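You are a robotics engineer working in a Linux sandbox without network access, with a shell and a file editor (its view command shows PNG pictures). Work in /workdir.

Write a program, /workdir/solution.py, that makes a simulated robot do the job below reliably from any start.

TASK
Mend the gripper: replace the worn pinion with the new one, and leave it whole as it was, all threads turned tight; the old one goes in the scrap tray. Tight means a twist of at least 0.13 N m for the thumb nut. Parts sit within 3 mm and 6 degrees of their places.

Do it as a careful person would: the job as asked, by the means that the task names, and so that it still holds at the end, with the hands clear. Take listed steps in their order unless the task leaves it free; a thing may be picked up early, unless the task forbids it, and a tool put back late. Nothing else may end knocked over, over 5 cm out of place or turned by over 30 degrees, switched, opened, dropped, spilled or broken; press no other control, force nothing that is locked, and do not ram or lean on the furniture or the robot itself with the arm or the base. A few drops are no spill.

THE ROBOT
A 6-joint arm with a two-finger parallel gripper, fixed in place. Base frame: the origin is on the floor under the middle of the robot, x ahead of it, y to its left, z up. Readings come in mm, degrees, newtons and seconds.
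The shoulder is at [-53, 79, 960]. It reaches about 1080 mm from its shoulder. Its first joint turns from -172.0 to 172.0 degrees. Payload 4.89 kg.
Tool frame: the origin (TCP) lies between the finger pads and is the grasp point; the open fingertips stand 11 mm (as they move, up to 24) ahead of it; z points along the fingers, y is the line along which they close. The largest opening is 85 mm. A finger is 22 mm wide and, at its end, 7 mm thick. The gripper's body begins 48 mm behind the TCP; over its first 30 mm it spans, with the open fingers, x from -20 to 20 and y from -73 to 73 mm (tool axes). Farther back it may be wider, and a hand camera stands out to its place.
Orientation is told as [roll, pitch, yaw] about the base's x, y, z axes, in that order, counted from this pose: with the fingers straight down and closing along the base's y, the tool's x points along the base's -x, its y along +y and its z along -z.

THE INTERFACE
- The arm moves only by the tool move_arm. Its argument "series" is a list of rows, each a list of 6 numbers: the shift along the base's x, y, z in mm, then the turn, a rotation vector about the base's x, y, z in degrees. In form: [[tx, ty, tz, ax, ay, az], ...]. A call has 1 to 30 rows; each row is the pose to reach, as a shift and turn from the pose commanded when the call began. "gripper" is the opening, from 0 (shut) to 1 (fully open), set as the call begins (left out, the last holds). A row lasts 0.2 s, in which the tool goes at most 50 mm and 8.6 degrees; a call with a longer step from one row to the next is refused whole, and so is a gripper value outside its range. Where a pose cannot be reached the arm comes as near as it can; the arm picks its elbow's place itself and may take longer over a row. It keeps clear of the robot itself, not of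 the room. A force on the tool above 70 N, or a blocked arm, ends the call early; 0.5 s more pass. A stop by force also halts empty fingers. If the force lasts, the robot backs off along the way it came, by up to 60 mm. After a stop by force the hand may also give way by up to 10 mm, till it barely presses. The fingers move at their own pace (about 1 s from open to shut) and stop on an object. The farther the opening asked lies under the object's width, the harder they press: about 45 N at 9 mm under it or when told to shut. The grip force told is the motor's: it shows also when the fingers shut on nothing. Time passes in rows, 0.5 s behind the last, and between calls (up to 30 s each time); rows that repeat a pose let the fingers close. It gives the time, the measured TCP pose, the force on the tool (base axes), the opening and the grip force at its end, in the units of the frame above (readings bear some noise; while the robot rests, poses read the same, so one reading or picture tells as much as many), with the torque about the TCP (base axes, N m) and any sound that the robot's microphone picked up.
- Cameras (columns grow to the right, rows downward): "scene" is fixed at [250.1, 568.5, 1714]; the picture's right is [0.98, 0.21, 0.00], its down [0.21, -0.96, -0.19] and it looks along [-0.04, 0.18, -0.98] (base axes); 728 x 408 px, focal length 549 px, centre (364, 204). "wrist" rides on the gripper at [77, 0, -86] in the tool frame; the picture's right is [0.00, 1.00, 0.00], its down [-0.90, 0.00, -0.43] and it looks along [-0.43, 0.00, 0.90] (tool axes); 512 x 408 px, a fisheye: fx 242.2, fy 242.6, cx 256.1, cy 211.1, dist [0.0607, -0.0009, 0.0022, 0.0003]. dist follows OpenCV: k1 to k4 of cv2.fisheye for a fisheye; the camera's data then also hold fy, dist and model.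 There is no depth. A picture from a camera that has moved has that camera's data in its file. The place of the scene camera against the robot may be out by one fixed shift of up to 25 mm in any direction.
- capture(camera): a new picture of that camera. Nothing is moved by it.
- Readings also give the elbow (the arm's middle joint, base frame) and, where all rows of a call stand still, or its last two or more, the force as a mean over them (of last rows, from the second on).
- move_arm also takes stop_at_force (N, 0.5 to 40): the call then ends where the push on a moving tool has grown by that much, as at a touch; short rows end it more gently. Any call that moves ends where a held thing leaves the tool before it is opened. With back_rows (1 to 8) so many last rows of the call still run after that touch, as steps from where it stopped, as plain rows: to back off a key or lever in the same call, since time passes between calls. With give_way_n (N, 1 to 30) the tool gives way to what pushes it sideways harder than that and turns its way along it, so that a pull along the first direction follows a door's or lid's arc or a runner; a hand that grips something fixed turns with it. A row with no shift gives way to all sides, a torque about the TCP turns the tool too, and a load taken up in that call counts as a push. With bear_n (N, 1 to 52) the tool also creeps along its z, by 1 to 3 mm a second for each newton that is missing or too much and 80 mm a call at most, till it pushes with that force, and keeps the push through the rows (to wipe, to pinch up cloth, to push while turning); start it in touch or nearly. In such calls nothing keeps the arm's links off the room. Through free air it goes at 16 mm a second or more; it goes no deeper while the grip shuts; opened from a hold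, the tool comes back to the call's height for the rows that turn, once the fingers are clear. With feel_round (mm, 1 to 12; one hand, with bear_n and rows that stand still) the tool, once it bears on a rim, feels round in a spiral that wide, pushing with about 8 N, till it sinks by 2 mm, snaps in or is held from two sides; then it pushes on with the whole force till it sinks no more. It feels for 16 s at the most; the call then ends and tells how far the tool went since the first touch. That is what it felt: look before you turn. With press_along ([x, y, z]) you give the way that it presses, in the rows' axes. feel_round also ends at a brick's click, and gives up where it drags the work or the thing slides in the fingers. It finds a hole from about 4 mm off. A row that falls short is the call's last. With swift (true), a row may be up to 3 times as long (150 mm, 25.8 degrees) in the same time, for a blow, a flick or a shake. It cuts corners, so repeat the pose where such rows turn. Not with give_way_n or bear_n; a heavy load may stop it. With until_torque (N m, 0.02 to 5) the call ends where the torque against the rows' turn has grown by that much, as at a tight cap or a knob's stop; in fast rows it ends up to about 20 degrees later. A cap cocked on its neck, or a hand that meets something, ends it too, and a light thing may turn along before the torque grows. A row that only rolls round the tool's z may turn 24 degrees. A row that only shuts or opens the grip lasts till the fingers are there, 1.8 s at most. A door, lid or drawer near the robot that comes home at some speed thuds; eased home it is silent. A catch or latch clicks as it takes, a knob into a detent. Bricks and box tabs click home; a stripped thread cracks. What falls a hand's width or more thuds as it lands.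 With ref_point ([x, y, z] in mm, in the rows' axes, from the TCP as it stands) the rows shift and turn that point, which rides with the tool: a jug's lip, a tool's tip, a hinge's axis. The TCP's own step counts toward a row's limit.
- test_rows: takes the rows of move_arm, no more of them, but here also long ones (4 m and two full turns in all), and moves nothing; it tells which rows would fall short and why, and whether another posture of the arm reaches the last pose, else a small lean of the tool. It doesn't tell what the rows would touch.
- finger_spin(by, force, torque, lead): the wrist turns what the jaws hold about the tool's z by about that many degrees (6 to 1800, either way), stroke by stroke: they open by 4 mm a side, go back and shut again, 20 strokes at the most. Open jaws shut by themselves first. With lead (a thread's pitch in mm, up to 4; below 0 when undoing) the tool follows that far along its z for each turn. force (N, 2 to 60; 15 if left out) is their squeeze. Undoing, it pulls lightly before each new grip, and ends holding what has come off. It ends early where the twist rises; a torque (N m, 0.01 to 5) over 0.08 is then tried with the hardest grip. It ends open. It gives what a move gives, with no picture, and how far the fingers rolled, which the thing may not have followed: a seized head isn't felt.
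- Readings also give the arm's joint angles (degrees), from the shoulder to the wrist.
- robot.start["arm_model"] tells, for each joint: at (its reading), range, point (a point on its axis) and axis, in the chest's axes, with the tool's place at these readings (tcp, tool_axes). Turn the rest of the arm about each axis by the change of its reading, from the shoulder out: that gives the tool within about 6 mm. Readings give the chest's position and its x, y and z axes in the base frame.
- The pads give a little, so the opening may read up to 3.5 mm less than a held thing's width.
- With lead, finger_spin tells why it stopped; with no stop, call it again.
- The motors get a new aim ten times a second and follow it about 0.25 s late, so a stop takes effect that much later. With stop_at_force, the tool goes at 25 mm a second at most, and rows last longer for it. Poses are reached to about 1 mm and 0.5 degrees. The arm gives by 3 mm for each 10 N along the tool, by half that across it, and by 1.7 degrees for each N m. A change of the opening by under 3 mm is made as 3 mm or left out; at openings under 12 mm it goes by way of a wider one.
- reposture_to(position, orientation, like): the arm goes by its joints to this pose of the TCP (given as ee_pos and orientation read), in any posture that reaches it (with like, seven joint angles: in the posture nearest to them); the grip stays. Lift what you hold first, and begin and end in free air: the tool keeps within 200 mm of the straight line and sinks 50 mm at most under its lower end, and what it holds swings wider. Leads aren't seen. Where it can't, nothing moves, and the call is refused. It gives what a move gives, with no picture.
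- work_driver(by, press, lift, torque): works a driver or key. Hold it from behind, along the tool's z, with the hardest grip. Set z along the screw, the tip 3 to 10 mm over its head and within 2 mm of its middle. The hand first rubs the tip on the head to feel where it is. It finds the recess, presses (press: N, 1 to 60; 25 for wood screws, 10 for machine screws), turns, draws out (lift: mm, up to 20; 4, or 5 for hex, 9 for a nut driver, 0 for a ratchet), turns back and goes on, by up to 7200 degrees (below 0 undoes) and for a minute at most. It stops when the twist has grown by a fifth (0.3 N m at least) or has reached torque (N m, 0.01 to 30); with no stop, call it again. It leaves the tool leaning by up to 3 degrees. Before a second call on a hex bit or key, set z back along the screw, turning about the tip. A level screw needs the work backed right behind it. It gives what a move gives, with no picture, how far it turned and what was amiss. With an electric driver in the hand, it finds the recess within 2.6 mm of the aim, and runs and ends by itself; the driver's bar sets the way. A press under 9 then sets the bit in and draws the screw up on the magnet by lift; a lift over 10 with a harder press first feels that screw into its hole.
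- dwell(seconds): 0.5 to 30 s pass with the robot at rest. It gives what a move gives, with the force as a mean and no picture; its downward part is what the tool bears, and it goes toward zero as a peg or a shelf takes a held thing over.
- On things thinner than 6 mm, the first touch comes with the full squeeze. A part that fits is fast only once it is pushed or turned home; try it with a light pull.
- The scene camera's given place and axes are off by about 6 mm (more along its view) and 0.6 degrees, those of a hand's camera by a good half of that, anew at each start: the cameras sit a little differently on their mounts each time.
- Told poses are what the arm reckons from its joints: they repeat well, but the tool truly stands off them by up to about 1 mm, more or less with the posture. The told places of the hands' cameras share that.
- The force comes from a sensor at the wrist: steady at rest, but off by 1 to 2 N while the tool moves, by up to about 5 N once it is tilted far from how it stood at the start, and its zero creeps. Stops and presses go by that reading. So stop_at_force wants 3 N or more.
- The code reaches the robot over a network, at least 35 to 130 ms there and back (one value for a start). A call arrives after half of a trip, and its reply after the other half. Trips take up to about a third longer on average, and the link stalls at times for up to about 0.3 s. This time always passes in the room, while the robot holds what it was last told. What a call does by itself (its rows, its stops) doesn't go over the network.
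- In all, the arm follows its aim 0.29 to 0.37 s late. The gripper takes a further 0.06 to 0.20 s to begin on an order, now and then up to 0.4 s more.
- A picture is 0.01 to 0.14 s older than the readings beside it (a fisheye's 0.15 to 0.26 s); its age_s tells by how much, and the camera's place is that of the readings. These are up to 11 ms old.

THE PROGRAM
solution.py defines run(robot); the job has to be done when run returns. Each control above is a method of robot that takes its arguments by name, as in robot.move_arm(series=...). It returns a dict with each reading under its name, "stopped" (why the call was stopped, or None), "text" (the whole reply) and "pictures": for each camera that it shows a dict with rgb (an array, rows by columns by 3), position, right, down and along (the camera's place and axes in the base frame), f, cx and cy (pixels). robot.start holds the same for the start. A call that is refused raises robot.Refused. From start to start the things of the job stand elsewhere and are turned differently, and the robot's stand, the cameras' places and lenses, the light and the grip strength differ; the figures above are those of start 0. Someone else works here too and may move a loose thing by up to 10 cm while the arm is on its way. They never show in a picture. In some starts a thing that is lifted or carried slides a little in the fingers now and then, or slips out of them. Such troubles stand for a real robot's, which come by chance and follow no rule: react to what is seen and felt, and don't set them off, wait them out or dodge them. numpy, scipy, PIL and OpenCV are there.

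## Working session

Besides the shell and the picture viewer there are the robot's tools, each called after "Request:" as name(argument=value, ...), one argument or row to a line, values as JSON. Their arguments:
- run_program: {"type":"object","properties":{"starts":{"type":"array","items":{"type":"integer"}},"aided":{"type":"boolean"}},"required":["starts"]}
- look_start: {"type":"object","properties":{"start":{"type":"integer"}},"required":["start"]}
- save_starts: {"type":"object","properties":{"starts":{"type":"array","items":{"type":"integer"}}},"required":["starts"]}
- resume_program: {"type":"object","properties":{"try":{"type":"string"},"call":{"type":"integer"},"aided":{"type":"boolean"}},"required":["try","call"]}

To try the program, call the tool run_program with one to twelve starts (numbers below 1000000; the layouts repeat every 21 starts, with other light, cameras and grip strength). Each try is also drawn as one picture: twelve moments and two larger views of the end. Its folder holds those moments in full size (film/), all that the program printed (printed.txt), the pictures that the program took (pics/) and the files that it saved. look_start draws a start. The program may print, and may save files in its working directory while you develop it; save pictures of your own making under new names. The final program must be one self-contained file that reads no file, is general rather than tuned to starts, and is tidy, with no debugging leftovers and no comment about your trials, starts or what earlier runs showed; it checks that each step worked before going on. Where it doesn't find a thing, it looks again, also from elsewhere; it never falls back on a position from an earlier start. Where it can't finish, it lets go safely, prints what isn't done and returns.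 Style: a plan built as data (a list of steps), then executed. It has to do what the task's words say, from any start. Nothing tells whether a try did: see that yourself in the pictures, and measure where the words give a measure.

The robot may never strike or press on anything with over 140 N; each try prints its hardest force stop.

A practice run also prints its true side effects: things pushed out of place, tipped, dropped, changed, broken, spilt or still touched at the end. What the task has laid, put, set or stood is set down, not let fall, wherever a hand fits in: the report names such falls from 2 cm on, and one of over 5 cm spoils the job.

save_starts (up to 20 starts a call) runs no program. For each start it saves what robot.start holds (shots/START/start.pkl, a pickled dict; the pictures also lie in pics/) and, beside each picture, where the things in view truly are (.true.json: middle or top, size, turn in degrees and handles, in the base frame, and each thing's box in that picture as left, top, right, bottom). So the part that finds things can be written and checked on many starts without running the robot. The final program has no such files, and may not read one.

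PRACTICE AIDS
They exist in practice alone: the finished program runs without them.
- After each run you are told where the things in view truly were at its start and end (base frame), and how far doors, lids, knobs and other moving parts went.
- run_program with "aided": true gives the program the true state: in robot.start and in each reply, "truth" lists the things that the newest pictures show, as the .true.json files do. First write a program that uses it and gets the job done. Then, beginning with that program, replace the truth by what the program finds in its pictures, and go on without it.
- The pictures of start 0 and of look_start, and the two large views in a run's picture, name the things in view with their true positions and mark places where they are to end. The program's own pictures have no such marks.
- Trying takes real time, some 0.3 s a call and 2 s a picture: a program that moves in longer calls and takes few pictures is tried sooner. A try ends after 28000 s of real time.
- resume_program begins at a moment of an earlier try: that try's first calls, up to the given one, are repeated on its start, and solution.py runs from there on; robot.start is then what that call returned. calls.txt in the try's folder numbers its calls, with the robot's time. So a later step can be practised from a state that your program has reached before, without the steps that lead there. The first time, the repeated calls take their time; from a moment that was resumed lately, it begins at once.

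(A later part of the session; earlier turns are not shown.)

```bash
cd /workdir; cat src/h_job.py; cat devwrap.py; cat mk.sh mki.sh lg.sh ev.sh
```

```text
# ---------------------------------------------------------------- the steps

class Job(Handling):
    """The steps of the plan. Each can be run again after a setback."""

    STROKE = 320.0   # what the wrist turns between two grips
    FIRM = 0.3       # the twist that is aimed at, in N m
    TIGHT = 0.2      # the least twist that is accepted: 0.13 N m and the sensor's doubt

    def measure_seat(self, part):
        if not self.in_seat(part):
            raise Setback("it is not to be seen in its seat")
        part.seat = part.pose

    def take_out(self, part):
        """Grips a mounted part and draws it straight out of its seat."""
        hold = Hold(part.pose @ frame(z=part.kind.grasp, rz=part.kind.turns[0]), part.kind.width)
        self.travel(raised(self.arm.aim_for(hold.hand), self.HOVER), hold.opening)
        self.review(self.view())
        self.seize(part, hold)

    def lay_aside(self, part):
        """Sees to it that a part that has come off stands upright on the bench."""
        for _ in range(7):
            if part.state not in ("loose", "held"):
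                self.find(part)
            if part.state == "loose":
                if part.upright and part.bottom < self.bench.top + 2.5:
                    return
                self.pick_up(part, self.arm.aim[5])
            self.park(part)
        raise Setback("it does not stand on the bench")

    def remove(self, part):
        """Pulls a finger off its post, or lifts the cover off, and lays it aside."""
        if part.state == "mounted":
            self.take_out(part)
        self.lay_aside(part)

    def wound(self, part, way, height):
        """The aim on a nut at this height from which the wrist can turn a stroke in this way."""
        aim = self.arm.aim_for(part.seat @ frame(z=part.kind.grasp + height))
        return rolled(aim, self.arm.posture(aim)[1] - way * self.STROKE / 2)

    def grip_nut(self, part, aim):
        """Brings the open jaws round a nut on its stud to this aim, and shuts them."""
        arm = self.arm
        if np.linalg.norm(arm.aim[:3] - aim[:3]) > 6:
            self.travel(raised(aim, 45), part.kind.width + 13)
            arm.reach_in(aim, 18 * UP, None)
        else:
            arm.go(np.r_[aim[:5], arm.aim[5]])
            arm.settle(aim)
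        arm.grip(part.kind.width)

    def unscrew(self, part):
        """Turns a thumb nut off its stud, stroke by stroke, and lays it aside."""
        arm = self.arm
        if part.state == "mounted" and part.turns == THREAD:
            self.measure_seat(part)
        while part.state == "mounted":
            if part.turns < -8:
                raise GiveUp(f"the {part.name} does not come off its stud")
            self.grip_nut(part, self.wound(part, 1, THREAD - max(part.turns, 0)))
            part.turns -= self.STROKE / 360
            arm.go(rolled(raised(arm.aim, self.STROKE / 360), self.STROKE))
            if part.turns > 2 or arm.tug(3.5):
                arm.set_jaws(part.kind.width + 10)
            else:
                part.hold, part.grip = Hold(arm.pose(), part.kind.width), frame(z=-part.kind.grasp)
                part.state, self.held = "held", part
                arm.go(raised(arm.aim, 12), step=5)
                part.grip, _ = fit_pose([self.view().from_hand()], part.shape, part.grip,
                                        (1, 0.3, 1, 0, 0.5, 0))
        self.lay_aside(part)

    def scrap(self, part):
        """Sees to it that the worn pinion is off its pin and set down in the tray."""
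        bench, tray = self.bench, self.parts["tray"]

        def places_for(pose):
            spots = sorted((np.hypot(x, y) + abs(turn) / 4, x, y, turn) for x in range(-36, 37, 12)
                           for y in range(-24, 25, 12) for turn in range(-150, 181, 30))
            return (frame(*carry(tray.pose, (x, y, TRAY_FLOOR))) @ part.shape.rest(frame(rz=turn) @ pose)
                    for _, x, y, turn in spots)

        for _ in range(6):
            self.locate(tray)
            if part.state == "mounted":
                self.measure_seat(part)
                self.parts["new pinion"].seat = part.seat
                self.take_out(part)
            elif part.state == "held":
                self.set_down(part, self.choose_place(part, places_for, bench.top + TRAY_FLOOR, False))
            else:
                self.locate(part)
                if part.laid and bench.in_tray(part.pose[:3, 3]) and part.bottom < bench.top + 10:
                    return
                self.pick_up(part, self.arm.aim[5])
        raise Setback("it is not in the tray")

    def put_in(self, part):
        """Lowers the new pinion onto its pin, or the cover onto its studs, and feels that it is home."""
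        arm = self.arm
        if part.state != "mounted":
            self.fetch(part, self.heading)
            seat = self.facing(part, part.seat, self.heading)
            self.insert(part, seat, 1.8, TOOTH_PITCH / 5 if part.toothed else 0.15)
            self.let_go(part, "mounted")
            arm.go(raised(arm.aim, 30))
        excess = self.touch_top(part, 6)
        part.pose = frame(z=excess) @ part.seat
        if excess > 1.8:
            self.take_out(part)
            raise Setback("it stood proud of its seat")

    def start_thread(self, part):
        """Sets a thumb nut on its stud, gives it a first turn and tries whether it has caught."""
        arm, yaw = self.arm, self.wound(part, -1, 0)[5]
        self.fetch(part, yaw)
        seat = self.facing(part, part.seat, yaw)
        height = self.insert(part, seat, THREAD + 1.6, 0) - 1.2
        aims = [self.hand_aim(part, seat @ frame(z=height - turn / 360, rz=-turn))
                for turn in np.arange(0, self.STROKE + 1, 8)]
        for _ in range(4):
            if arm.follow([aim for aim in aims if aim[5] < arm.aim[5] + 0.5], until_torque=0.12):
                break
        if not arm.tug(2.5):
            raise Setback("its thread did not catch")
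        self.let_go(part, "mounted")
        part.pose, part.turns = part.seat, (yaw - arm.aim[5]) / 360

    def tighten(self, part):
        """Twists a snug nut on in small steps. Tells whether the wrist came to feel it tight."""
        arm = self.arm
        start = self.wound(part, -1, 1.0)
        zero = np.mean([arm.rest()[1] for _ in range(3)])
        self.grip_nut(part, start)
        twists = [0.0, 0.0]
        while sorted(twists)[-2] < self.FIRM and start[5] - arm.aim[5] < 150:
            arm.follow([rolled(arm.aim, -8 if max(twists) < 0.1 else -4)])
            twists.append(arm.reply["moment"][2] - zero)
        part.turns += (start[5] - arm.aim[5]) / 360
        arm.set_jaws(part.kind.width + 10)
        return sorted(twists)[-2] >= self.TIGHT

    def screw_on(self, part):
        """Starts a thumb nut on its stud, runs it down and tightens it."""
        arm = self.arm
        if part.state != "mounted":
            self.start_thread(part)
        while part.turns < 2 * THREAD:
            start = self.wound(part, -1, max(THREAD - 0.6 - part.turns, 1.5))
            self.grip_nut(part, start)
            end = rolled(raised(arm.aim, -0.4 - self.STROKE / 360), -self.STROKE)
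            snug = not arm.follow(between(arm.aim, end), until_torque=0.08)
            part.turns += (start[5] - arm.aim[5]) / 360
            arm.set_jaws(part.kind.width + 10)
            if snug and self.tighten(part):
                arm.go(raised(arm.aim, 60))
                if part.turns > THREAD - 1.5:
                    return
                self.unscrew(part)
                raise Setback("it got tight before it was down")
        part.turns = 2.0
        self.unscrew(part)
        raise Setback("it does not get tight")

    def click_on(self, part):
        """Pushes a finger onto its post till it clicks, and tries it with a light pull."""
        arm = self.arm
        if part.state == "mounted":
            return
        self.fetch(part, self.heading)
        self.insert(part, part.seat, 4.5, 1)
        for force in (20, 30):
            arm.feel(raised(arm.aim, -12), force, gently=12)
            if arm.tug(2.2):
                break
        else:
            raise Setback("it does not hold on its post")
        off = (inv(part.seat) @ arm.pose() @ part.grip)[0, 3]
        if abs(off) > 1.2:
            arm.feel(arm.aim - np.r_[off * part.seat[:3, 0], 0, 0, 0], 12)
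        self.let_go(part, "mounted")
        part.pose = part.seat
        arm.go(raised(arm.aim, 70))

    def check(self):
        """Looks the mended gripper over from two sides, and leaves the hand clear of it."""
        views = [self.look_from(0, -10, 230, 150), self.look_from(0, -60, 260, 90)]
        for part in self.parts.values():
            if part.state == "mounted" and not part.toothed:
                others = self.bench.things(part)[1:]
                pose, agreement = fit_pose(views, part.shape, part.seat, (2, 2, 2, 0, 0, 0), others)
                if agreement < 0.35 or np.abs(pose - part.seat)[:3, 3].max() > 3:
                    raise GiveUp(f"the {part.name} does not look seated")

    def recover(self):
        """Brings the hand back into free air after a setback."""
        arm, part = self.arm, self.held
        if part and not arm.holding:
            part.pose, part.state, part.fell, self.held = arm.pose() @ part.grip, "lost", True, None
        if not self.held:
            arm.set_jaws(np.clip(arm.reply["grip_width"] + 10, 30, 85))
        arm.go(arm.aim + 70 * self.way_out, step=15)

    def perform(self, action, name=None):
        """Runs a step, again after each setback."""
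        for attempt in range(9):
            try:
                if attempt:
                    self.recover()
                return getattr(self, action)(*([self.parts[name]] if name else []))
            except (Setback, self.robot.Refused) as setback:
                print(f"{action} {name or ''}: {setback}; trying again")
        raise GiveUp("there were too many setbacks")

    def withdraw(self):
        """Sets down what is still held, and lifts the hand clear."""
        for _ in range(3):
            try:
                self.recover()
                if self.held:
                    self.park(self.held)
                return
            except (Setback, GiveUp, self.robot.Refused) as setback:
                print(f"withdrawing: {setback}")


PLAN = [
    ("survey",),
    ("remove", "left finger"),
    ("remove", "right finger"),
    ("unscrew", "left nut"),
    ("unscrew", "right nut"),
    ("remove", "cover"),
    ("scrap", "worn pinion"),
    ("put_in", "new pinion"),
    ("put_in", "cover"),
    ("screw_on", "left nut"),
    ("screw_on", "right nut"),
    ("click_on", "left finger"),
    ("click_on", "right finger"),
    ("scrap", "worn pinion"),
    ("check",),
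]


def run(robot):
    job = Job(robot)
    for number, step in enumerate(PLAN):
        try:
            job.perform(*step)
        except GiveUp as trouble:
            job.withdraw()
            print(f"Stopped: {trouble}. Not done:", "; ".join(" ".join(s) for s in PLAN[number:]))
            return
    print("The gripper is mended, and the worn pinion lies in the scrap tray.")


# ======== development wrapper (not part of the final program)
import pickle as _pk, traceback as _tb, time as _tm
np.set_printoptions(precision=2,suppress=True,linewidth=220)
_STD=('clock','ee_pos','orientation','force:','moment','grip_width','gripper_force','joint','elbow','chest','pictures','mean force','truth')
class _Spy:
    def __init__(s,r): s.r=r; s.start=r.start; s.Refused=r.Refused; s.f=open('log.txt','w'); s.n=0; s.clock=0; s.truth=r.start.get('truth'); s.job=None; s.last=r.start; s.k=0
    def log(s,*a): _pr(f'{s.clock:6.1f}',*a,file=s.f,flush=True)
    def __getattr__(s,name):
        def call(**kw):
            r=getattr(s.r,name)(**kw); s.k+=1; s.clock=r.get('clock',s.clock)
            if r.get('truth'): s.truth=r['truth']
            if name=='capture':
                s.n+=1; j=s.job
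                _pk.dump(dict(pic=r['pictures'][kw['camera']],truth=r.get('truth'),pos=s.last['ee_pos'],ori=s.last['orientation'],w=s.last['grip_width'],mount=j.mount,stand=j.bench.stand,
                  parts={n:(p.state,p.pose,p.grip,p.seat) for n,p in j.parts.items()}),open(f'{s.n:03d}.pkl','wb')); s.log(f'    pic {s.n:03d}')
            elif 'ee_pos' in r:
                s.last=r
                if name=='dwell' and abs(r['moment'][2])>.05 or name=='dwell' and abs(r['force'][2])>1.5: s.log('       dwell',r['ee_pos'],r['orientation'],r['force'],r['moment'])
                if name!='dwell':
                    ex=' | '.join(x[:70] for x in r['text'].split('\n') if not x.startswith(_STD))
                    o={k:(round(v*85) if k=='gripper' else v) for k,v in kw.items() if k!='series'}
                    s.log(f'      #{s.k} n{len(kw.get("series",[]))}',o,r['ee_pos'],r['orientation'],'F',r.get('mean force',r['force']),'Mz',r['moment'][2],'w',r['grip_width'],ex)
            return r
        return call
def _true(spy,part,pose):
    nm={'cover':'gear cover','tray':'scrap tray'}.get(part.name,'gripper finger' if 'finger' in part.name else 'thumb nut' if 'nut' in part.name else part.name)
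    c=carry(pose,part.shape.middle); ts=[t for t in spy.truth or [] if t['name']==nm]
    if not ts: return ''
    P=lambda t:np.array(t.get('centre',t.get('top')))
    t=min(ts,key=lambda t:np.linalg.norm(P(t)-c))
    return f"err {c-P(t)} dyaw {wrap(unframe(pose)[5]-t['yaw'],part.kind.period):.1f} true {P(t)} y{t['yaw']} t{t.get('tilt')} est t{tilt_of(pose):.0f}"
def _trace(cls,name):
    f=getattr(cls,name)
    def g(self,*a,**k):
        spy=self.robot; part=a[0] if a and isinstance(a[0],Part) else None
        if name=='perform': spy.log('== STEP',a); spy.step=a
        if name=='seize': h=a[1]; spy.log('    hold lean',h.lean,'cost %.0f'%h.cost,'w %.0f'%h.width,'rough'*h.rough,'under'*bool(self.bench.sheltered(part)),'at',carry(inv(self.bench.stand)@part.pose,part.shape.middle).round())
        try: r=f(self,*a,**k)
        except Exception as e:
            spy.log('  !!',name,part and part.name,repr(e)); raise
        ex=''
        if part is not None and part.pose is not None:
            pose=self.arm.pose()@part.grip if part.state=='held' else part.pose
            ex=f'{part.name} {part.state} {unframe(part.grip if part.state=="held" else pose)} '+_true(spy,part,pose)
        if name in('calibrate','touch_knob'): ex=f'stand {unframe(self.bench.stand)} mount {self.mount[:3,3]}'
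        if name!='perform': spy.log('  >',name,r if isinstance(r,(bool,float,np.floating,np.bool_)) else '',ex)
        return r
    setattr(cls,name,g)
for _n in 'perform calibrate touch_top spot examine still_there find seize inspect let_go insert in_seat tighten start_thread'.split():
    if hasattr(Job,_n): _trace(Job,_n)
_fit=fit_pose
def fit_pose(views,shape,pose,spreads,*a,**k):
    r=_fit(views,shape,pose,spreads,*a,**k)
    if spreads[3]==0 and spreads[0]!=4 and spreads[5]!=5: _SPY.log('    fit',unframe(r[0])-unframe(pose),'agree %.2f'%r[1])
    return r
_judge=Job.judge
def _j(self,*a):
    r=_judge(self,*a); _SPY.log('    merit %.2f tilt %.0f'%(r[0],tilt_of(r[1]))); return r
Job.judge=_j
_pr=print
def print(*a,**k):
    _pr(*a,**k)
    if 'file' not in k and '_SPY' in globals(): _SPY.log('  PRINT',*a)
_init=Job.__init__
def _newinit(self,robot): _init(self,robot); robot.job=self
Job.__init__=_newinit
_run=run
def run(robot):
    global _SPY
    _SPY=_Spy(robot)
    try: _run(_SPY)
    except Exception: print(_tb.format_exc()[-900:]); _SPY.log(_tb.format_exc())
    print('clock',_SPY.clock)
#!/bin/bash
# mk.sh [final | extra.py]
cd /workdir
if [ "$1" = final ]; then cat src/*.py > solution.py; else cat src/*.py devwrap.py $1 > solution.py; fi
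python3 -c "import ast;ast.parse(open('solution.py').read())" && wc -l solution.py
#!/bin/bash
# mki.sh p who n seed [extra]
sed -e "s/__P__/$1/" -e "s/__WHO__/$2/" -e "s/__N__/$3/" -e "s/__SEED__/$4/" tmp/inj.py > tmp/inj2.py; [ -n "$5" ] && cat $5 >> tmp/inj2.py; ./mk.sh tmp/inj2.py
#!/bin/bash
# lg.sh run from-pattern nlines
awk -v pat="$2" '$0~pat{p=1} p' runs/$1/log.txt | sed -e "s/stopped in row \([0-9]*\): the force on the tool changed by as much as was ask/TOUCH r\1/" -e "s/{'gripper': /{g/" -e "s/'stop_at_force': /f/" -e 's/  */ /g' -e 's/, / /g' | cut -c1-190 | head -${3:-60}
#!/bin/bash
# ev.sh run from-pattern nlines : events only
./lg.sh $1 "$2" 100000 | grep -v "^ *[0-9.]* #[0-9]\|pic [0-9]\| fit \| dwell " | sed -e 's/\[ /[/g' -e 's/ \]/]/g' | cut -c1-200 | head -${3:-40}
```

```bash
cd /workdir; cat src/e_bench.py src/b_models.py
```

```text
# ---------------------------------------------------------------- the bench

class Part:
    """One thing and what is known of it."""

    def __init__(self, name):
        self.name = name
        self.kind = KINDS[name.removeprefix("left ").removeprefix("right ")]
        self.shape, self.toothed = self.kind.shape, self.kind.period == TOOTH_PITCH
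        self.state = "lost"      # or missing, mounted, held, loose
        self.pose = None         # where it is, or last was
        self.seat = None         # where it belongs in the gripper
        self.grip = None         # its pose in the hand
        self.hold = None         # how it was last gripped
        self.kept = None         # a place on the bench that is kept free for it
        self.fell = False        # it may lie anyhow
        self.laid = False        # it was set down by the hand where it is
        self.turns = THREAD      # by how many turns a nut is on its thread
        self.misses = []         # poses of the hand from which it could not be gripped

    @property
    def upright(self):
        return tilt_of(self.pose) < 5

    @property
    def bottom(self):
        return carry(self.pose, self.shape.corners)[:, 2].min()


class Bench:
    """Where the gripper's stand and the parts are, and a map of the rest of the bench."""

    CELL = 2.0
    CELLS = 600

    def __init__(self):
        self.parts = {name: Part(name) for name in SEATS}
        self.stand = None
        self.bare = np.zeros((self.CELLS, self.CELLS), bool)
        self.board = ~self.bare
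        self.clutter = np.zeros(self.bare.shape, np.float32)

    @property
    def top(self):
        return self.stand[2, 3] - STAND_HEIGHT

    def set_stand(self, pose):
        self.stand = pose
        for name, part in self.parts.items():
            part.seat = pose @ SEATS[name]
            if name not in ("new pinion", "tray"):
                part.state, part.pose = "mounted", part.seat

    def things(self, skip=None):
        """(shape, pose) of the stand and of every part that is known to stand somewhere."""
        return [(GEARBOX, self.stand)] + [
            (part.shape, part.pose) for part in self.parts.values()
            if part is not skip and part.state in ("mounted", "loose")]

    def others(self, part):
        """The things to tell a part from. A cover that fell may lie where the gearbox would show."""
        things = self.things(part)
        return [(STAND, self.stand), *things[1:]] if part.name == "cover" and part.fell else things

    def cells(self, points):
        """The map's columns and rows under these points."""
        flat = carry(inv(self.stand), points)[..., :2] / self.CELL + self.CELLS / 2
        return np.round(flat).astype(np.int32).clip(0, self.CELLS - 1)

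    def under(self, chart, points):
        cells = self.cells(points)
        return chart[cells[..., 1], cells[..., 0]]

    def chart(self, views):
        """Maps the bare wood and, with a generous height, whatever else isn't a known thing."""
        steps = (np.arange(self.CELLS) - self.CELLS / 2) * self.CELL
        x, y = np.meshgrid(steps, steps)
        points = carry(self.stand, np.dstack([x, y, np.full(x.shape, -STAND_HEIGHT)]))
        wood, foreign = np.zeros((2, *x.shape), bool)
        for view in views:
            seen = view.sample(view.clear(self.things()), points)
            colours = np.array(COLOURS)[view.sample(view.colours, points)]
            wood |= seen & (colours == "wood")
            foreign |= seen & (colours != "wood") & (colours != "brown")
        patches, _ = ndimage.label(ndimage.binary_opening(wood, iterations=2))
        wood = patches == np.bincount(patches[patches > 0]).argmax()
        for shape, pose in self.things()[1:]:
            wood |= self.footprint(shape.corners, pose, 20) & ~foreign
        board = np.zeros(x.shape, np.uint8)
        cv2.fillConvexPoly(board, cv2.convexHull(np.argwhere(wood)[:, ::-1].astype(np.int32)), 1)
        foreign = ndimage.binary_opening(foreign & ~wood & ((board > 0) | (y > 0)), iterations=7)
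        depth = ndimage.distance_transform_edt(foreign) * self.CELL
        self.bare, self.board = wood, board > 0
        self.clutter = (foreign * np.minimum(90 + 2 * depth, 300)).astype(np.float32)

    def footprint(self, corners, pose, margin=0):
        patch = np.zeros(self.bare.shape, np.uint8)
        outline = cv2.convexHull(self.cells(carry(pose, corners)))
        cv2.fillConvexPoly(patch, outline, 1)
        cv2.polylines(patch, [outline], True, 1, max(1, int(2 * margin / self.CELL)))
        return patch > 0

    def heights(self, skip=None, under=np.inf):
        """How high things stand over the bench in each cell, but for those that hang over a level.

        While a part that fell is lost, it is reckoned to stand anywhere on the gripper.
        """
        heights, things = self.clutter.copy(), self.things(skip)
        for part in self.parts.values():
            if part.fell and part.state == "lost":
                top = KNOB_TOP + part.shape.corners[:, 2].max()
                things.append((Shape(Solid(prism(slab(200, 72), 0, top))), self.stand))
        for shape, pose in things:
            for solid in shape.solids:
                levels = carry(pose, solid.corners)[:, 2] - self.top
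                if levels.min() < under:
                    patch = self.footprint(solid.corners, pose)
                    heights[patch] = np.maximum(heights[patch], levels.max())
        return heights

    def sheltered(self, part):
        """Whether a part lies under the gripper's body, wholly or in part."""
        x, y, z = carry(inv(self.stand) @ part.pose, cloud(part.shape)).T
        return np.any((np.abs(x) < 95) & (np.abs(y) < 31) & (z < HEADWAY - STAND_HEIGHT - 10))

    def hidden(self, point, eye, skip=None):
        return any(shape.hides(carry(inv(pose), [point]), carry(inv(pose), eye), 0)[0]
                   for shape, pose in self.things(skip))

    def in_tray(self, point):
        tray = self.parts["tray"]
        return tray.state == "loose" and np.all(np.abs(carry(inv(tray.pose), point)[:2]) < (56, 46))

    def floor_at(self, point):
        """The height of what a small thing at this point lies on: bench, tray or base plate."""
        if self.in_tray(point):
            return self.top + TRAY_FLOOR
        if np.all(np.abs(carry(inv(self.stand), point)[:2]) < (60, 50)):
            return self.top + 6
        return self.top

    def parking(self, part, pose):
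        """Free places for a part that is turned as in this pose: near it, with room all round."""
        heights = self.heights(part)
        for other in self.parts.values():
            if other is not part and other.state == "mounted" and other.kept is not None:
                heights[self.footprint(other.shape.corners, other.kept)] = KNOB_TOP
        rooms = [ndimage.distance_transform_edt(free) * self.CELL
                 for free in (self.bare, heights == 0, heights < 50)]
        wishes = (65, 65 if part.kind is KINDS["finger"] else 40, 70)
        spots = carry(self.stand, [(x, y, -STAND_HEIGHT) for x in range(-400, 401, 20)
                                   for y in range(-220, 101, 15)])
        places = []
        for turn in (0, 45, -45, 90, -90, 135, -135, 180):
            stance = part.shape.rest(frame(rz=turn) @ pose)
            points = spots[:, None] + carry(stance, cloud(part.shape)[::7])
            gaps = np.array([self.under(room, points).min(1) for room in rooms]).T
            costs = (np.linalg.norm(spots[:, :2] - pose[:2, 3], axis=1)
                     + 6 * np.maximum(wishes - gaps, 0).sum(1) + abs(turn) + 60 * (turn % 90 > 0))
            places += [(costs[k], spots[k], stance) for k in np.flatnonzero(gaps.min(1) > 15)]
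        places.sort(key=lambda place: place[0])
        return (frame(*spot) @ stance for _, spot, stance in places[:1200])


class Terrain:
    """Tells how near points come to the things that stand higher than a ground level."""

    GROWTHS = (0, 4, 8, 14, 22)

    def __init__(self, bench, skip=None, ground=0.0, under=np.inf):
        self.bench, self.ground = bench, ground
        heights = (bench.heights(skip, under) + bench.top).astype(np.float32)
        heights[heights < ground + 2] = 0
        self.grown = [cv2.dilate(heights, cv2.getStructuringElement(
            cv2.MORPH_ELLIPSE, (int(2 * growth / bench.CELL) + 1,) * 2)) for growth in self.GROWTHS]

    def clearance(self, points):
        columns, rows = self.bench.cells(points).T
        return min(self.GROWTHS[-1], *(
            max(inner, (points[:, 2] - grown[rows, columns]).min(initial=np.inf))
            for inner, grown in zip((-100, *self.GROWTHS), self.grown)))

    def headroom(self, points):
        return (points[..., 2] - self.bench.under(self.grown[3], points)).min()


# ---------------------------------------------------------------- the parts
# Each has its origin in the middle of its underside. The stand's origin is the gearbox floor.

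STAND_HEIGHT = 75.0
COVER_TOP = 28.0
KNOB_TOP = 41.0
STUD_X = 78.0
POST_X = 40.0
THREAD = 6.0         # the turns that a nut makes on its stud, and the mm that it goes
HEADWAY = 53.0       # under the ends of the gripper's body
TOOTH_PITCH = 360 / 14
TOOTH_HEIGHT = 10.0
TRAY_FLOOR = 4.0


def mark(outline, z, weight=1.0):
    return Solid(prism(outline, z, z + 0.05), "dark", weight)


def bore(length, weight):
    return [mark(disc(3.05, 12), z, weight) for z in (-0.05, length)]


def pinion_shape(colour):
    return Shape(Solid(prism(disc(14.5), 0, TOOTH_HEIGHT), colour, 0),
                 Solid(prism(disc(8), TOOTH_HEIGHT, 23), colour),
                 Solid(prism(disc(11.3), -0.02, 0), colour), *bore(23, 3))


NUT = Shape(Solid(prism(disc(7, 16), 0, 4), "brass"), Solid(prism(disc(10.9), 4, 15), "brass"),
            *bore(15, 2))
NEW_PINION = pinion_shape("grey")
WORN_PINION = pinion_shape("brown")
FINGER = Shape(Solid([*prism(slab(20, 21.7), 0, 25), *level(slab(7.5, 18, x=6.25), 66)]),
               Solid(prism(slab(2, 17, x=11), 38.3, 65.2), "orange"))
COVER = Shape(Solid(prism(slab(184, 56, 7.5), 0, COVER_TOP), "grey"),
              *[mark(slab(38, 13.6, x=x), COVER_TOP) for x in (-POST_X, POST_X)],
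              *[mark(disc(3.5, 12) + (x, 0), COVER_TOP) for x in (-STUD_X, STUD_X)],
              Solid(prism(slab(25.7, 25.7, 2.5), COVER_TOP, KNOB_TOP - 0.3)))
STAND = Shape(Solid(prism(slab(120, 100), -STAND_HEIGHT, -69), "blue"),
              Solid(prism(disc(28, 12), -69, -22)),
              Solid(prism(slab(184, 56), -22, 0)))
GEARBOX = Shape(*STAND.solids, Solid(prism(slab(184, 56), 0, 0.1), "grey"),
                Solid(prism(slab(130, 50), 0, 11), "grey"),
                *[Solid(prism(slab(20, 30, x=x), 11, 24), "grey") for x in (-POST_X, POST_X)],
                *[Solid(prism(slab(12, 12, x=x), 24, 40), "grey") for x in (-POST_X, POST_X)],
                *[Solid(prism(slab(6, 6, x=x), 0, 37), "grey") for x in (-STUD_X, STUD_X)])
WHOLE = Shape(*STAND.at(frame(), 0), *COVER.solids,
              *NUT.at(frame(-STUD_X, 0, COVER_TOP)), *NUT.at(frame(STUD_X, 0, COVER_TOP)),
              *FINGER.at(frame(-POST_X, 0, COVER_TOP), 0.3),
              *FINGER.at(frame(POST_X, 0, COVER_TOP, rz=180), 0.3))
TRAY = Shape(Solid(prism(slab(120, 100, 6), 0, TRAY_FLOOR), "red", 0),
             *[Solid(prism(slab(4, 100, x=x), 0, 25), "red") for x in (-58, 58)],
             *[Solid(prism(slab(120, 4) + (0, y), 0, 25), "red") for y in (-48, 48)])


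def tip_reach(opening):
    """How far the fingertips stand ahead of the TCP."""
    return np.sqrt(57.15 ** 2 - (opening / 2 - 5) ** 2) - 33.0


@lru_cache(maxsize=None)
def hand_shape(opening, with_camera=True):
    """The gripper in the hand's frame: origin at the TCP, z up its fingers, y across its jaws."""
    tip, gap = -tip_reach(opening), opening / 2

    def link(half_width, side, *outline):
        return Solid([(x, side * y, z) for x in (-half_width, half_width) for y, z in outline])

    solids = [piece for side in (-1, 1) for piece in (
        link(11, side, (gap, tip), (gap + 7, tip), (gap + 13, tip + 38), (gap, tip + 38)),
        link(14, side, (gap + 1, tip + 38), (gap + 16, tip + 37), (gap + 33, tip + 52),
             (gap + 33, tip + 64), (gap + 1, tip + 58)),
        link(20, side, (gap + 1, tip + 48), (gap + 15, tip + 48), (73, 65), (73, 90), (5, 90)))]
    solids.append(Solid(prism(disc(39, 12), 64, 110)))
    if with_camera:
        solids.append(Solid([(x, y, z) for y in (-25, 25)
                             for x, z in ((-50, 68), (-97, 82), (-105, 115), (-50, 115))]))
    return Shape(*solids)


@lru_cache(maxsize=None)
def cloud(shape):
    """Points all over a shape, for telling how near it comes to other things."""
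    points = []
    for solid in shape.solids:
        axes = [np.arange(low + 1, high, 7.0)
                for low, high in zip(solid.corners.min(0), solid.corners.max(0))]
        grid = lattice(*axes).reshape(-1, 3)
        depth = (solid.offsets - grid @ solid.normals.T).min(1, initial=np.inf)
        points += [solid.corners, solid.edges[::3, 0], grid[(depth > 0) & (depth < 7)]]
    return np.vstack(points)


class Kind(NamedTuple):
    shape: Shape
    cues: tuple          # (colour, width) of the blobs that give it away
    period: float        # the turn after which it is the same again
    likeness: float = 0.48   # the least score in a picture with which it counts as found
    merit: float = 0.95      # the same for close pictures, with the agreement of the edges added
    width: float = 0     # between the jaws, when it stands
    grasp: float = 0     # height of the TCP over its underside
    turns: tuple = ()    # the hand's possible turns against it, the best first
    entry: float = 0     # height over its seat at which it is free of its mount
    tilts: tuple = ()    # the tilts (rx, ry) at which it can stand or lie
    waist: float = 0     # where along its axis it is gripped when it lies
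    girth: float = 0     # its width there
    rights: float = 0    # the tilt from which it safely settles upright


PINION = dict(period=TOOTH_PITCH, width=15.5, grasp=36, turns=tuple(np.arange(14) * TOOTH_PITCH),
              entry=24, tilts=((0, 0), (0, 90), (0, 125), (0, 180)), waist=8.5, girth=28, rights=40)
KINDS = {
    "finger": Kind(FINGER, (("dark", 24),), 360, width=22, grasp=29, turns=(180, 0), entry=12,
                   tilts=((0, 0), (0, -107), (0, -90), (0, 87), (92, 0), (-92, 0)), waist=14, girth=21, rights=10),
    "nut": Kind(NUT, (("brass", 22),), 1, width=21, grasp=26, turns=tuple(range(0, 360, 15)), entry=9,
                tilts=((0, 0), (0, 45), (0, 90), (0, 180)), waist=10.5, girth=21, rights=22),
    "cover": Kind(COVER, (("grey", 56), ("dark", 26)), 180, merit=1.3, width=26, grasp=53, turns=(0, 180), entry=40,
                  tilts=((0, 0), (90, 0)), waist=41, girth=26, rights=24),
    "worn pinion": Kind(WORN_PINION, (("brown", 28),), likeness=0.37, merit=0.85, **PINION),
    "new pinion": Kind(NEW_PINION, (("grey", 30),), **PINION),
    "tray": Kind(TRAY, (("red", 100),), 180),
}
SEATS = {
    "left finger": frame(-POST_X, 0, COVER_TOP),
    "right finger": frame(POST_X, 0, COVER_TOP, rz=180),
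    "left nut": frame(-STUD_X, 0, COVER_TOP),
    "right nut": frame(STUD_X, 0, COVER_TOP),
    "cover": frame(),
    "worn pinion": frame(),
    "new pinion": frame(),
    "tray": frame(),
}


@lru_cache(maxsize=None)
def stances(kind, tilt):
    """The poses, for all yaws, in which a part with this tilt touches a floor at the origin."""
    period = kind.period if tilt in ((0, 0), (0, 180)) else 360
    return [kind.shape.rest(frame(rz=yaw) @ frame(0, 0, 0, *tilt))
            for yaw in np.arange(0, period, 12 if kind.period > 90 else 30)]


def leanings(kind):
    """Tilts at which a part may lean on something."""
    sides = ((0, 1), (1, 0), (0, -1), (-1, 0))[:max(1, int(kind.period / 90))]
    return [(angle * x, angle * y) for angle in (28, 62, 140) for x, y in sides]
```

```bash
cd /workdir; cat src/f_eyes.py
```

```text
# ---------------------------------------------------------------- looking

class Looking:
    """Moves the hand about over the bench and finds things with its camera."""

    BENCH_GUESS = 740.0

    def __init__(self, robot):
        self.robot, self.arm, self.bench = robot, Arm(robot), Bench()
        self.parts = self.bench.parts
        self.mount = inv(self.arm.pose()) @ View(robot.start["pictures"]["wrist"]).camera
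        self.held = None
        self.way_out = UP

    @property
    def heading(self):
        return unframe(self.bench.stand)[5]

    def view(self):
        self.arm.rest()
        picture = self.robot.capture(camera="wrist")["pictures"]["wrist"]
        view = View(picture, self.arm.pose(), self.arm.reply["grip_width"])
        view.camera = view.hand @ self.mount
        if self.held:
            view.blockers.append((self.held.shape, view.hand @ self.held.grip))
        return view

    def bulk(self, aim, opening):
        """Points on the hand, on the wrist and on what is held, at this aim."""
        points = cloud(hand_shape(round(opening)))
        if self.held:
            points = np.vstack([cloud(hand_shape(round(self.held.hold.width))),
                                carry(self.held.grip, cloud(self.held.shape)) - (0, 0, 12)])
        return np.vstack([carry(frame(*aim), points), self.arm.housings(aim)])

    def travel(self, goal, opening=None):
        """Goes up, across at a height that clears everything on the way, and down."""
        arm, terrain = self.arm, Terrain(self.bench, self.held)
        height = max(arm.aim[2], goal[2])
        start, end = raised(arm.aim, height - arm.aim[2]), raised(goal, height - goal[2])
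        points = np.vstack([self.bulk(aim, max(arm.opening, opening or 0))
                            for aim in [start] + between(start, end, 12)])
        lift = max(0.0, 15 - terrain.headroom(points))
        if np.linalg.norm(end[:2] - start[:2]) > 30:
            lift = max(lift, self.bench.top + 72 - points[:, 2].min())
        if opening is not None and height + lift > arm.aim[2] + 5:
            arm.go(raised(start, lift))
        self.way_out = UP
        arm.go(raised(start, lift), raised(end, lift), goal, opening=opening)
        arm.expect_free()

    def look(self, part, point, height, yaw, past=55):
        """Takes a picture with the hand about this high over a point and this far past it."""
        arm, terrain = self.arm, Terrain(self.bench, self.held)
        options = []
        for turn, back in product((0, 30, -30, 60, -60, 90, -90, 135, -135, 180), (0, 35, 70)):
            hand = frame(*point, rz=yaw + turn) @ frame(past - back, 0, height)
            aim = arm.leaned(arm.aim_for(hand))
            lift = max(0, 15 - terrain.headroom(self.bulk(aim, 76)))
            eye = carry(frame(*raised(aim, lift)), self.mount[:3, 3])
            hidden = self.bench.hidden(np.add(point, (0, 0, 12)), eye, part)
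            if arm.reaches(raised(aim, lift)):
                options.append((lift + 0.5 * abs(turn) + back + 200 * hidden, raised(aim, lift)))
        if not options:
            raise Setback("there is no reaching over the place to be looked at")
        self.travel(min(options, key=first)[1], None if self.held else 76)
        return self.view()

    def look_from(self, x, y, z, yaw):
        """Takes a picture with the camera at this place in the stand's frame."""
        hand = self.bench.stand @ frame(x, y, z, rz=yaw) @ frame(*-self.mount[:3, 3])
        self.travel(self.arm.aim_for(hand), None if self.held else 85)
        return self.view()

    def stand_in(self, view, near=None):
        """The pose of the whole gripper in a picture, with its y away from the robot, or None."""
        def wanted(point):
            if near is None:
                return 400 < np.linalg.norm((point - self.arm.shoulder)[:2]) < 1050
            return np.linalg.norm(point[:2] - near[:2, 3]) < 160

        height = self.BENCH_GUESS + STAND_HEIGHT if near is None else near[2, 3]
        for z in height + np.array([0, -50, 50]):
            poses = [frame(z=z, rz=yaw) for yaw in range(-90, 90, 12)]
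            for cue in (("brass", 22), ("grey", 56)):
                for score, pose in view.search(WHOLE, [cue], poses, wanted)[:1]:
                    pose, agreement = fit_pose([view], WHOLE, pose, (20, 20, 30, 0, 0, 8),
                                               reaches=(6, 5, 4, 3, 2, 2))
                    if score > 0.45 and agreement > 0.6:
                        away = pose[:3, 1] @ (pose[:3, 3] - self.arm.shoulder) > 0
                        return pose @ frame(rz=0 if away else 180)
        return None

    def discover(self):
        """Finds the gripper roughly: by the scene camera, else by sweeping the hand's camera."""
        arm = self.arm
        for swing in (None, 60, 20, 100, -20, 140):
            guess = None
            if swing is not None:
                post = arm.aim_for(frame(*arm.shoulder, rz=swing) @ frame(540, 0, 150))
                arm.go(raised(arm.aim, max(0, post[2] - arm.aim[2])), post, opening=85)
                guess = self.stand_in(self.view())
            if guess is None:
                guess = self.stand_in(View(self.robot.capture(camera="scene")["pictures"]["scene"]))
            if guess is not None:
                self.bench.set_stand(guess)
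                view = self.look_from(0, -150, 335, 90)
                pose = self.stand_in(view, guess)
                if pose is not None:
                    self.bench.set_stand(pose)
                    return view
        raise GiveUp("the gripper was not found")

    def calibrate(self, views):
        """Fits the gripper's pose and the camera's seat on the hand to pictures from all round."""
        stand, mount = self.bench.stand, self.mount

        def seated(x):
            return frame(x[0], x[1]) @ mount @ frame(0, 0, 0, *x[2:5])

        def arrange(x):
            pose = stand @ frame(*x[5:8], rz=x[8])
            return [(view, view.hand @ seated(x), WHOLE, pose, ()) for view in views]

        agreement, x = max((fit_edges(arrange, (3, 3, 0.5, 0.5, 0.5, 6, 6, 6, 2),
                                      (*range(widest, 3, -2), 3, 2, 2))[::-1]
                            for widest in (10, 14, 22)), key=first)
        if agreement < 0.72:
            raise Setback("the pictures of the gripper don't agree")
        self.mount = seated(x)
        self.bench.set_stand(stand @ frame(*x[5:8], rz=x[8]))

    def touch_top(self, part, margin):
        """Feels with the shut jaws how much higher than expected a mounted part's top is."""
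        arm = self.arm
        top = part.shape.corners[:, 2].max()
        aim = arm.aim_for(frame(*part.seat[:3, 3], rz=self.heading) @ frame(z=top + tip_reach(0)))
        self.travel(raised(aim, 2 * margin + 25), 0)
        arm.settle(raised(aim, 2 * margin + 10))
        if not arm.feel(raised(aim, -margin), 4, gently=2 * margin):
            raise Setback(f"the {part.name} was not felt")
        excess = arm.where()[2] + 0.2 - aim[2]
        arm.go(raised(arm.aim, 60))
        return excess

    def survey(self):
        """Finds the gripper, the tray and the new pinion, and maps the bench round them."""
        bench, cover = self.bench, self.parts["cover"]
        views = [self.discover()]
        views += [self.look_from(*place) for place in (
            (-220, -150, 305, 90), (200, -150, 305, 90), (40, -10, 220, 180), (0, -50, 220, 90),
            (-40, -10, 220, 0), (0, 15, 220, -45))]
        self.calibrate(views)
        error = frame(z=self.touch_top(cover, 18))
        self.mount = error @ self.mount
        bench.set_stand(error @ bench.stand)
        for view in views:
            view.camera = view.hand @ self.mount
        bench.chart(views)
        for name in ("tray", "new pinion"):
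            part = self.parts[name]
            part.pose = bench.stand
            if not any(self.spot(part, view, 520) for view in views):
                self.find(part)
        bench.chart(views)
        cover.kept = next(bench.parking(cover, cover.pose), None)

    def refine(self, part, views, pose):
        """The pose of a part that rests on something level, from its edges."""
        upright = tilt_of(pose) < 5
        turn = 0 if upright and part.kind.period < 90 else 8
        pose, agreement = fit_pose(views, part.shape, pose, (3, 3, 0, 0, 0, turn),
                                   self.bench.others(part), (4, 3, 2, 2))
        if upright and part.toothed:
            pose = pose @ frame(rz=tooth_phase(views[-1], pose)[0])
        return pose, agreement

    def sightings(self, part, view, centre, radius, floor, fallen):
        """(score, pose) of what looks like the part on this floor within a radius, the best first."""
        bench = self.bench

        def wanted(point):
            return (np.linalg.norm(point[:2] - centre[:2]) < radius
                    and np.linalg.norm((point - self.arm.shoulder)[:2]) < 1000
                    and bench.under(bench.board, point)
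                    and (part.name == "tray" or bench.under(bench.clutter, point) < 130))

        poses = [frame(z=floor) @ pose for tilt in (part.kind.tilts if fallen else [(0, 0)])
                 for pose in stances(part.kind, tilt)]
        return view.search(part.shape, part.kind.cues, poses, wanted, bench.others(part))

    def spot(self, part, view, radius):
        """Searches one picture for a part that stands upright within a radius of its last place."""
        bench = self.bench
        found = self.sightings(part, view, part.pose[:3, 3], radius, bench.top, False)
        if part.fell or not found or found[0][0] < part.kind.likeness:
            return False
        pose = found[0][1]
        middle = carry(pose, part.shape.middle)
        rise = 0 if part.name == "tray" else bench.floor_at(middle) - bench.top
        pose = frame(*view.on_level(view.pixels(middle), middle[2] + rise) - middle) @ pose
        part.pose, part.state = self.refine(part, [view], pose)[0], "loose"
        return True

    def judge(self, part, views, near):
        """The merit and the pose that best explain pictures of a fallen part near a point."""
        bench, shape = self.bench, part.shape
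        album = Album(views, shape, bench.others(part), bench.top)
        middle = album.centre(part.kind.cues, near)
        match = album.matcher(middle, 0.25 * np.ptp(shape.corners, axis=0).max() + 6, 16)

        def placed(stance):
            floor = max(bench.top, middle[2] - carry(stance, shape.middle)[2])
            return match(frame(*middle[:2], floor) @ stance)

        resting, leaning = ([max(map(placed, stances(part.kind, tilt)), key=first) for tilt in tilts]
                            for tilts in (part.kind.tilts, leanings(part.kind)))
        verdicts = []
        for _, pose in resting:
            pose = album.polish(pose, [(0, 0, 1)])
            rise = bench.floor_at(middle) - carry(pose, shape.corners)[:, 2].min()
            perched = rise < -8
            verdicts += [album.merit(frame(z=z) @ pose, (2, 2, 2 * perched, 0, 0, 5))
                         for z in ((0, -4, 4) if perched else (rise,))]
        for _, pose in sorted(resting + leaning, key=first, reverse=True)[:6]:
            merit, pose = album.merit(album.polish(pose, np.eye(3)), (2, 2, 2, 4, 4, 4))
            verdicts.append((merit - 0.12, pose))
        return max(verdicts, key=first)

    def examine(self, part, pose):
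        """Looks closely from three sides at what may be a fallen part, and notes how it lies."""
        middle, part.state = carry(pose, part.shape.middle), "lost"
        floor = carry(pose, part.shape.corners)[:, 2].min()
        views = [self.look(part, (*middle[:2], floor), 105, self.heading + turn, 0)
                 for turn in (90, -30, 210)]
        merit, pose = self.judge(part, views, middle)
        if merit < part.kind.merit:
            return False
        part.pose, part.state = pose, "loose"
        part.fell = not part.upright or part.bottom > self.bench.top + 8
        if not part.fell:
            part.pose = self.refine(part, views, pose)[0]
        return True

    def hunt(self, part, view, radius, examined):
        """Searches a picture for a part that lies anyhow, on the bench or on the gripper."""
        bench = self.bench
        found = (self.sightings(part, view, part.pose[:3, 3], radius, bench.top, True)
                 + self.sightings(part, view, bench.stand[:3, 3], 100, bench.top + 95, True))
        for score, pose in sorted(found, key=first, reverse=True)[:2]:
            if score > 0.7 * part.kind.likeness and all(apart(pose, p) > 25 for p in examined):
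                examined.append(pose)
                if self.examine(part, pose):
                    return True
        return False

    def in_seat(self, part, heights=(0,)):
        """Looks for a part in or over its seat from opposite sides, which cancels camera errors."""
        views = []
        for turn in (180, 0):
            hand = part.seat @ frame(z=part.kind.grasp + 52, rz=turn)
            self.travel(self.arm.aim_for(hand), part.kind.width + 25)
            views.append(self.view())
        self.review(views[-1])
        agreement, pose = max((fit_pose(views, part.shape, frame(z=z) @ part.seat,
                                        (1, 1, 0, 0, 0, 0), (), (3, 2, 2))[::-1] for z in heights),
                              key=first)
        if agreement < 0.6 or apart(pose, part.seat) > 3:
            return False
        part.pose = pose
        return True

    def search(self, part):
        """Looks for a part round its last place, then all over the bench, at last in any stance."""
        part.state = "lost"
        place, examined = (*part.pose[:2, 3], self.bench.top), []
        pin_bare = all(self.parts[name].state != "mounted" for name in ("worn pinion", "new pinion"))

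        def views():
            for height, yaw in ((170, self.arm.aim[5]), (230, self.heading + 90), (200, self.heading)):
                yield self.look(part, place, height, yaw), 260
            for post in ((-220, -150, 305, 90), (0, -230, 260, 90), (220, -150, 305, 90),
                         (160, 20, 240, 150), (0, 60, 260, -50), (-160, 20, 240, 30)):
                yield self.look_from(*post), 800

        if (part.fell and part.toothed and pin_bare and apart(part.pose, part.seat) < 25
                and not part.misses and self.in_seat(part, range(0, 15, 2))):
            part.state = "loose"
            return True
        return (not part.fell and any(self.spot(part, *view) for view in views())
                or any(self.hunt(part, *view, examined) for view in views()))

    def find(self, part):
        if not self.search(part):
            raise GiveUp(f"the {part.name} was not found")

    def still_there(self, part, view):
        """Checks a loose part against a picture; the pose of one that stands is brought up to date."""
        score, pose = view.likeness(part.shape, part.pose, view.labels(self.bench.others(part)), 6)
        if part.fell:
            there = (score > 0.7 * part.kind.likeness or part.bottom > self.bench.top + 40
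                     or self.bench.sheltered(part))
        else:
            pose, agreement = self.refine(part, [view], pose)
            there = score > part.kind.likeness and agreement > 0.4
            part.pose = pose if there else part.pose
        part.state = "loose" if there else "lost"
        return there

    def locate(self, part):
        """Makes sure where a part that is off the gripper now is."""
        if part.state != "loose" or not self.still_there(
                part, self.look(part, (*part.pose[:2, 3], part.bottom), 170, self.arm.aim[5])):
            self.find(part)

    def review(self, view):
        """Notices loose parts that are no longer where they were."""
        for part in self.parts.values():
            if part.state == "loose" and not part.fell and view.inside(
                    view.pixels(carry(part.pose, part.shape.corners)), 4).all():
                others = self.bench.others(part)
                in_sight = view.clear(others)[view.paint(part.shape, part.pose) > 0].mean() > 0.8
                score, _ = view.likeness(part.shape, part.pose, view.labels(others), 4)
                if in_sight and score < part.kind.likeness - 0.13:
                    part.state = "lost"
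                    self.spot(part, view, 150)
```

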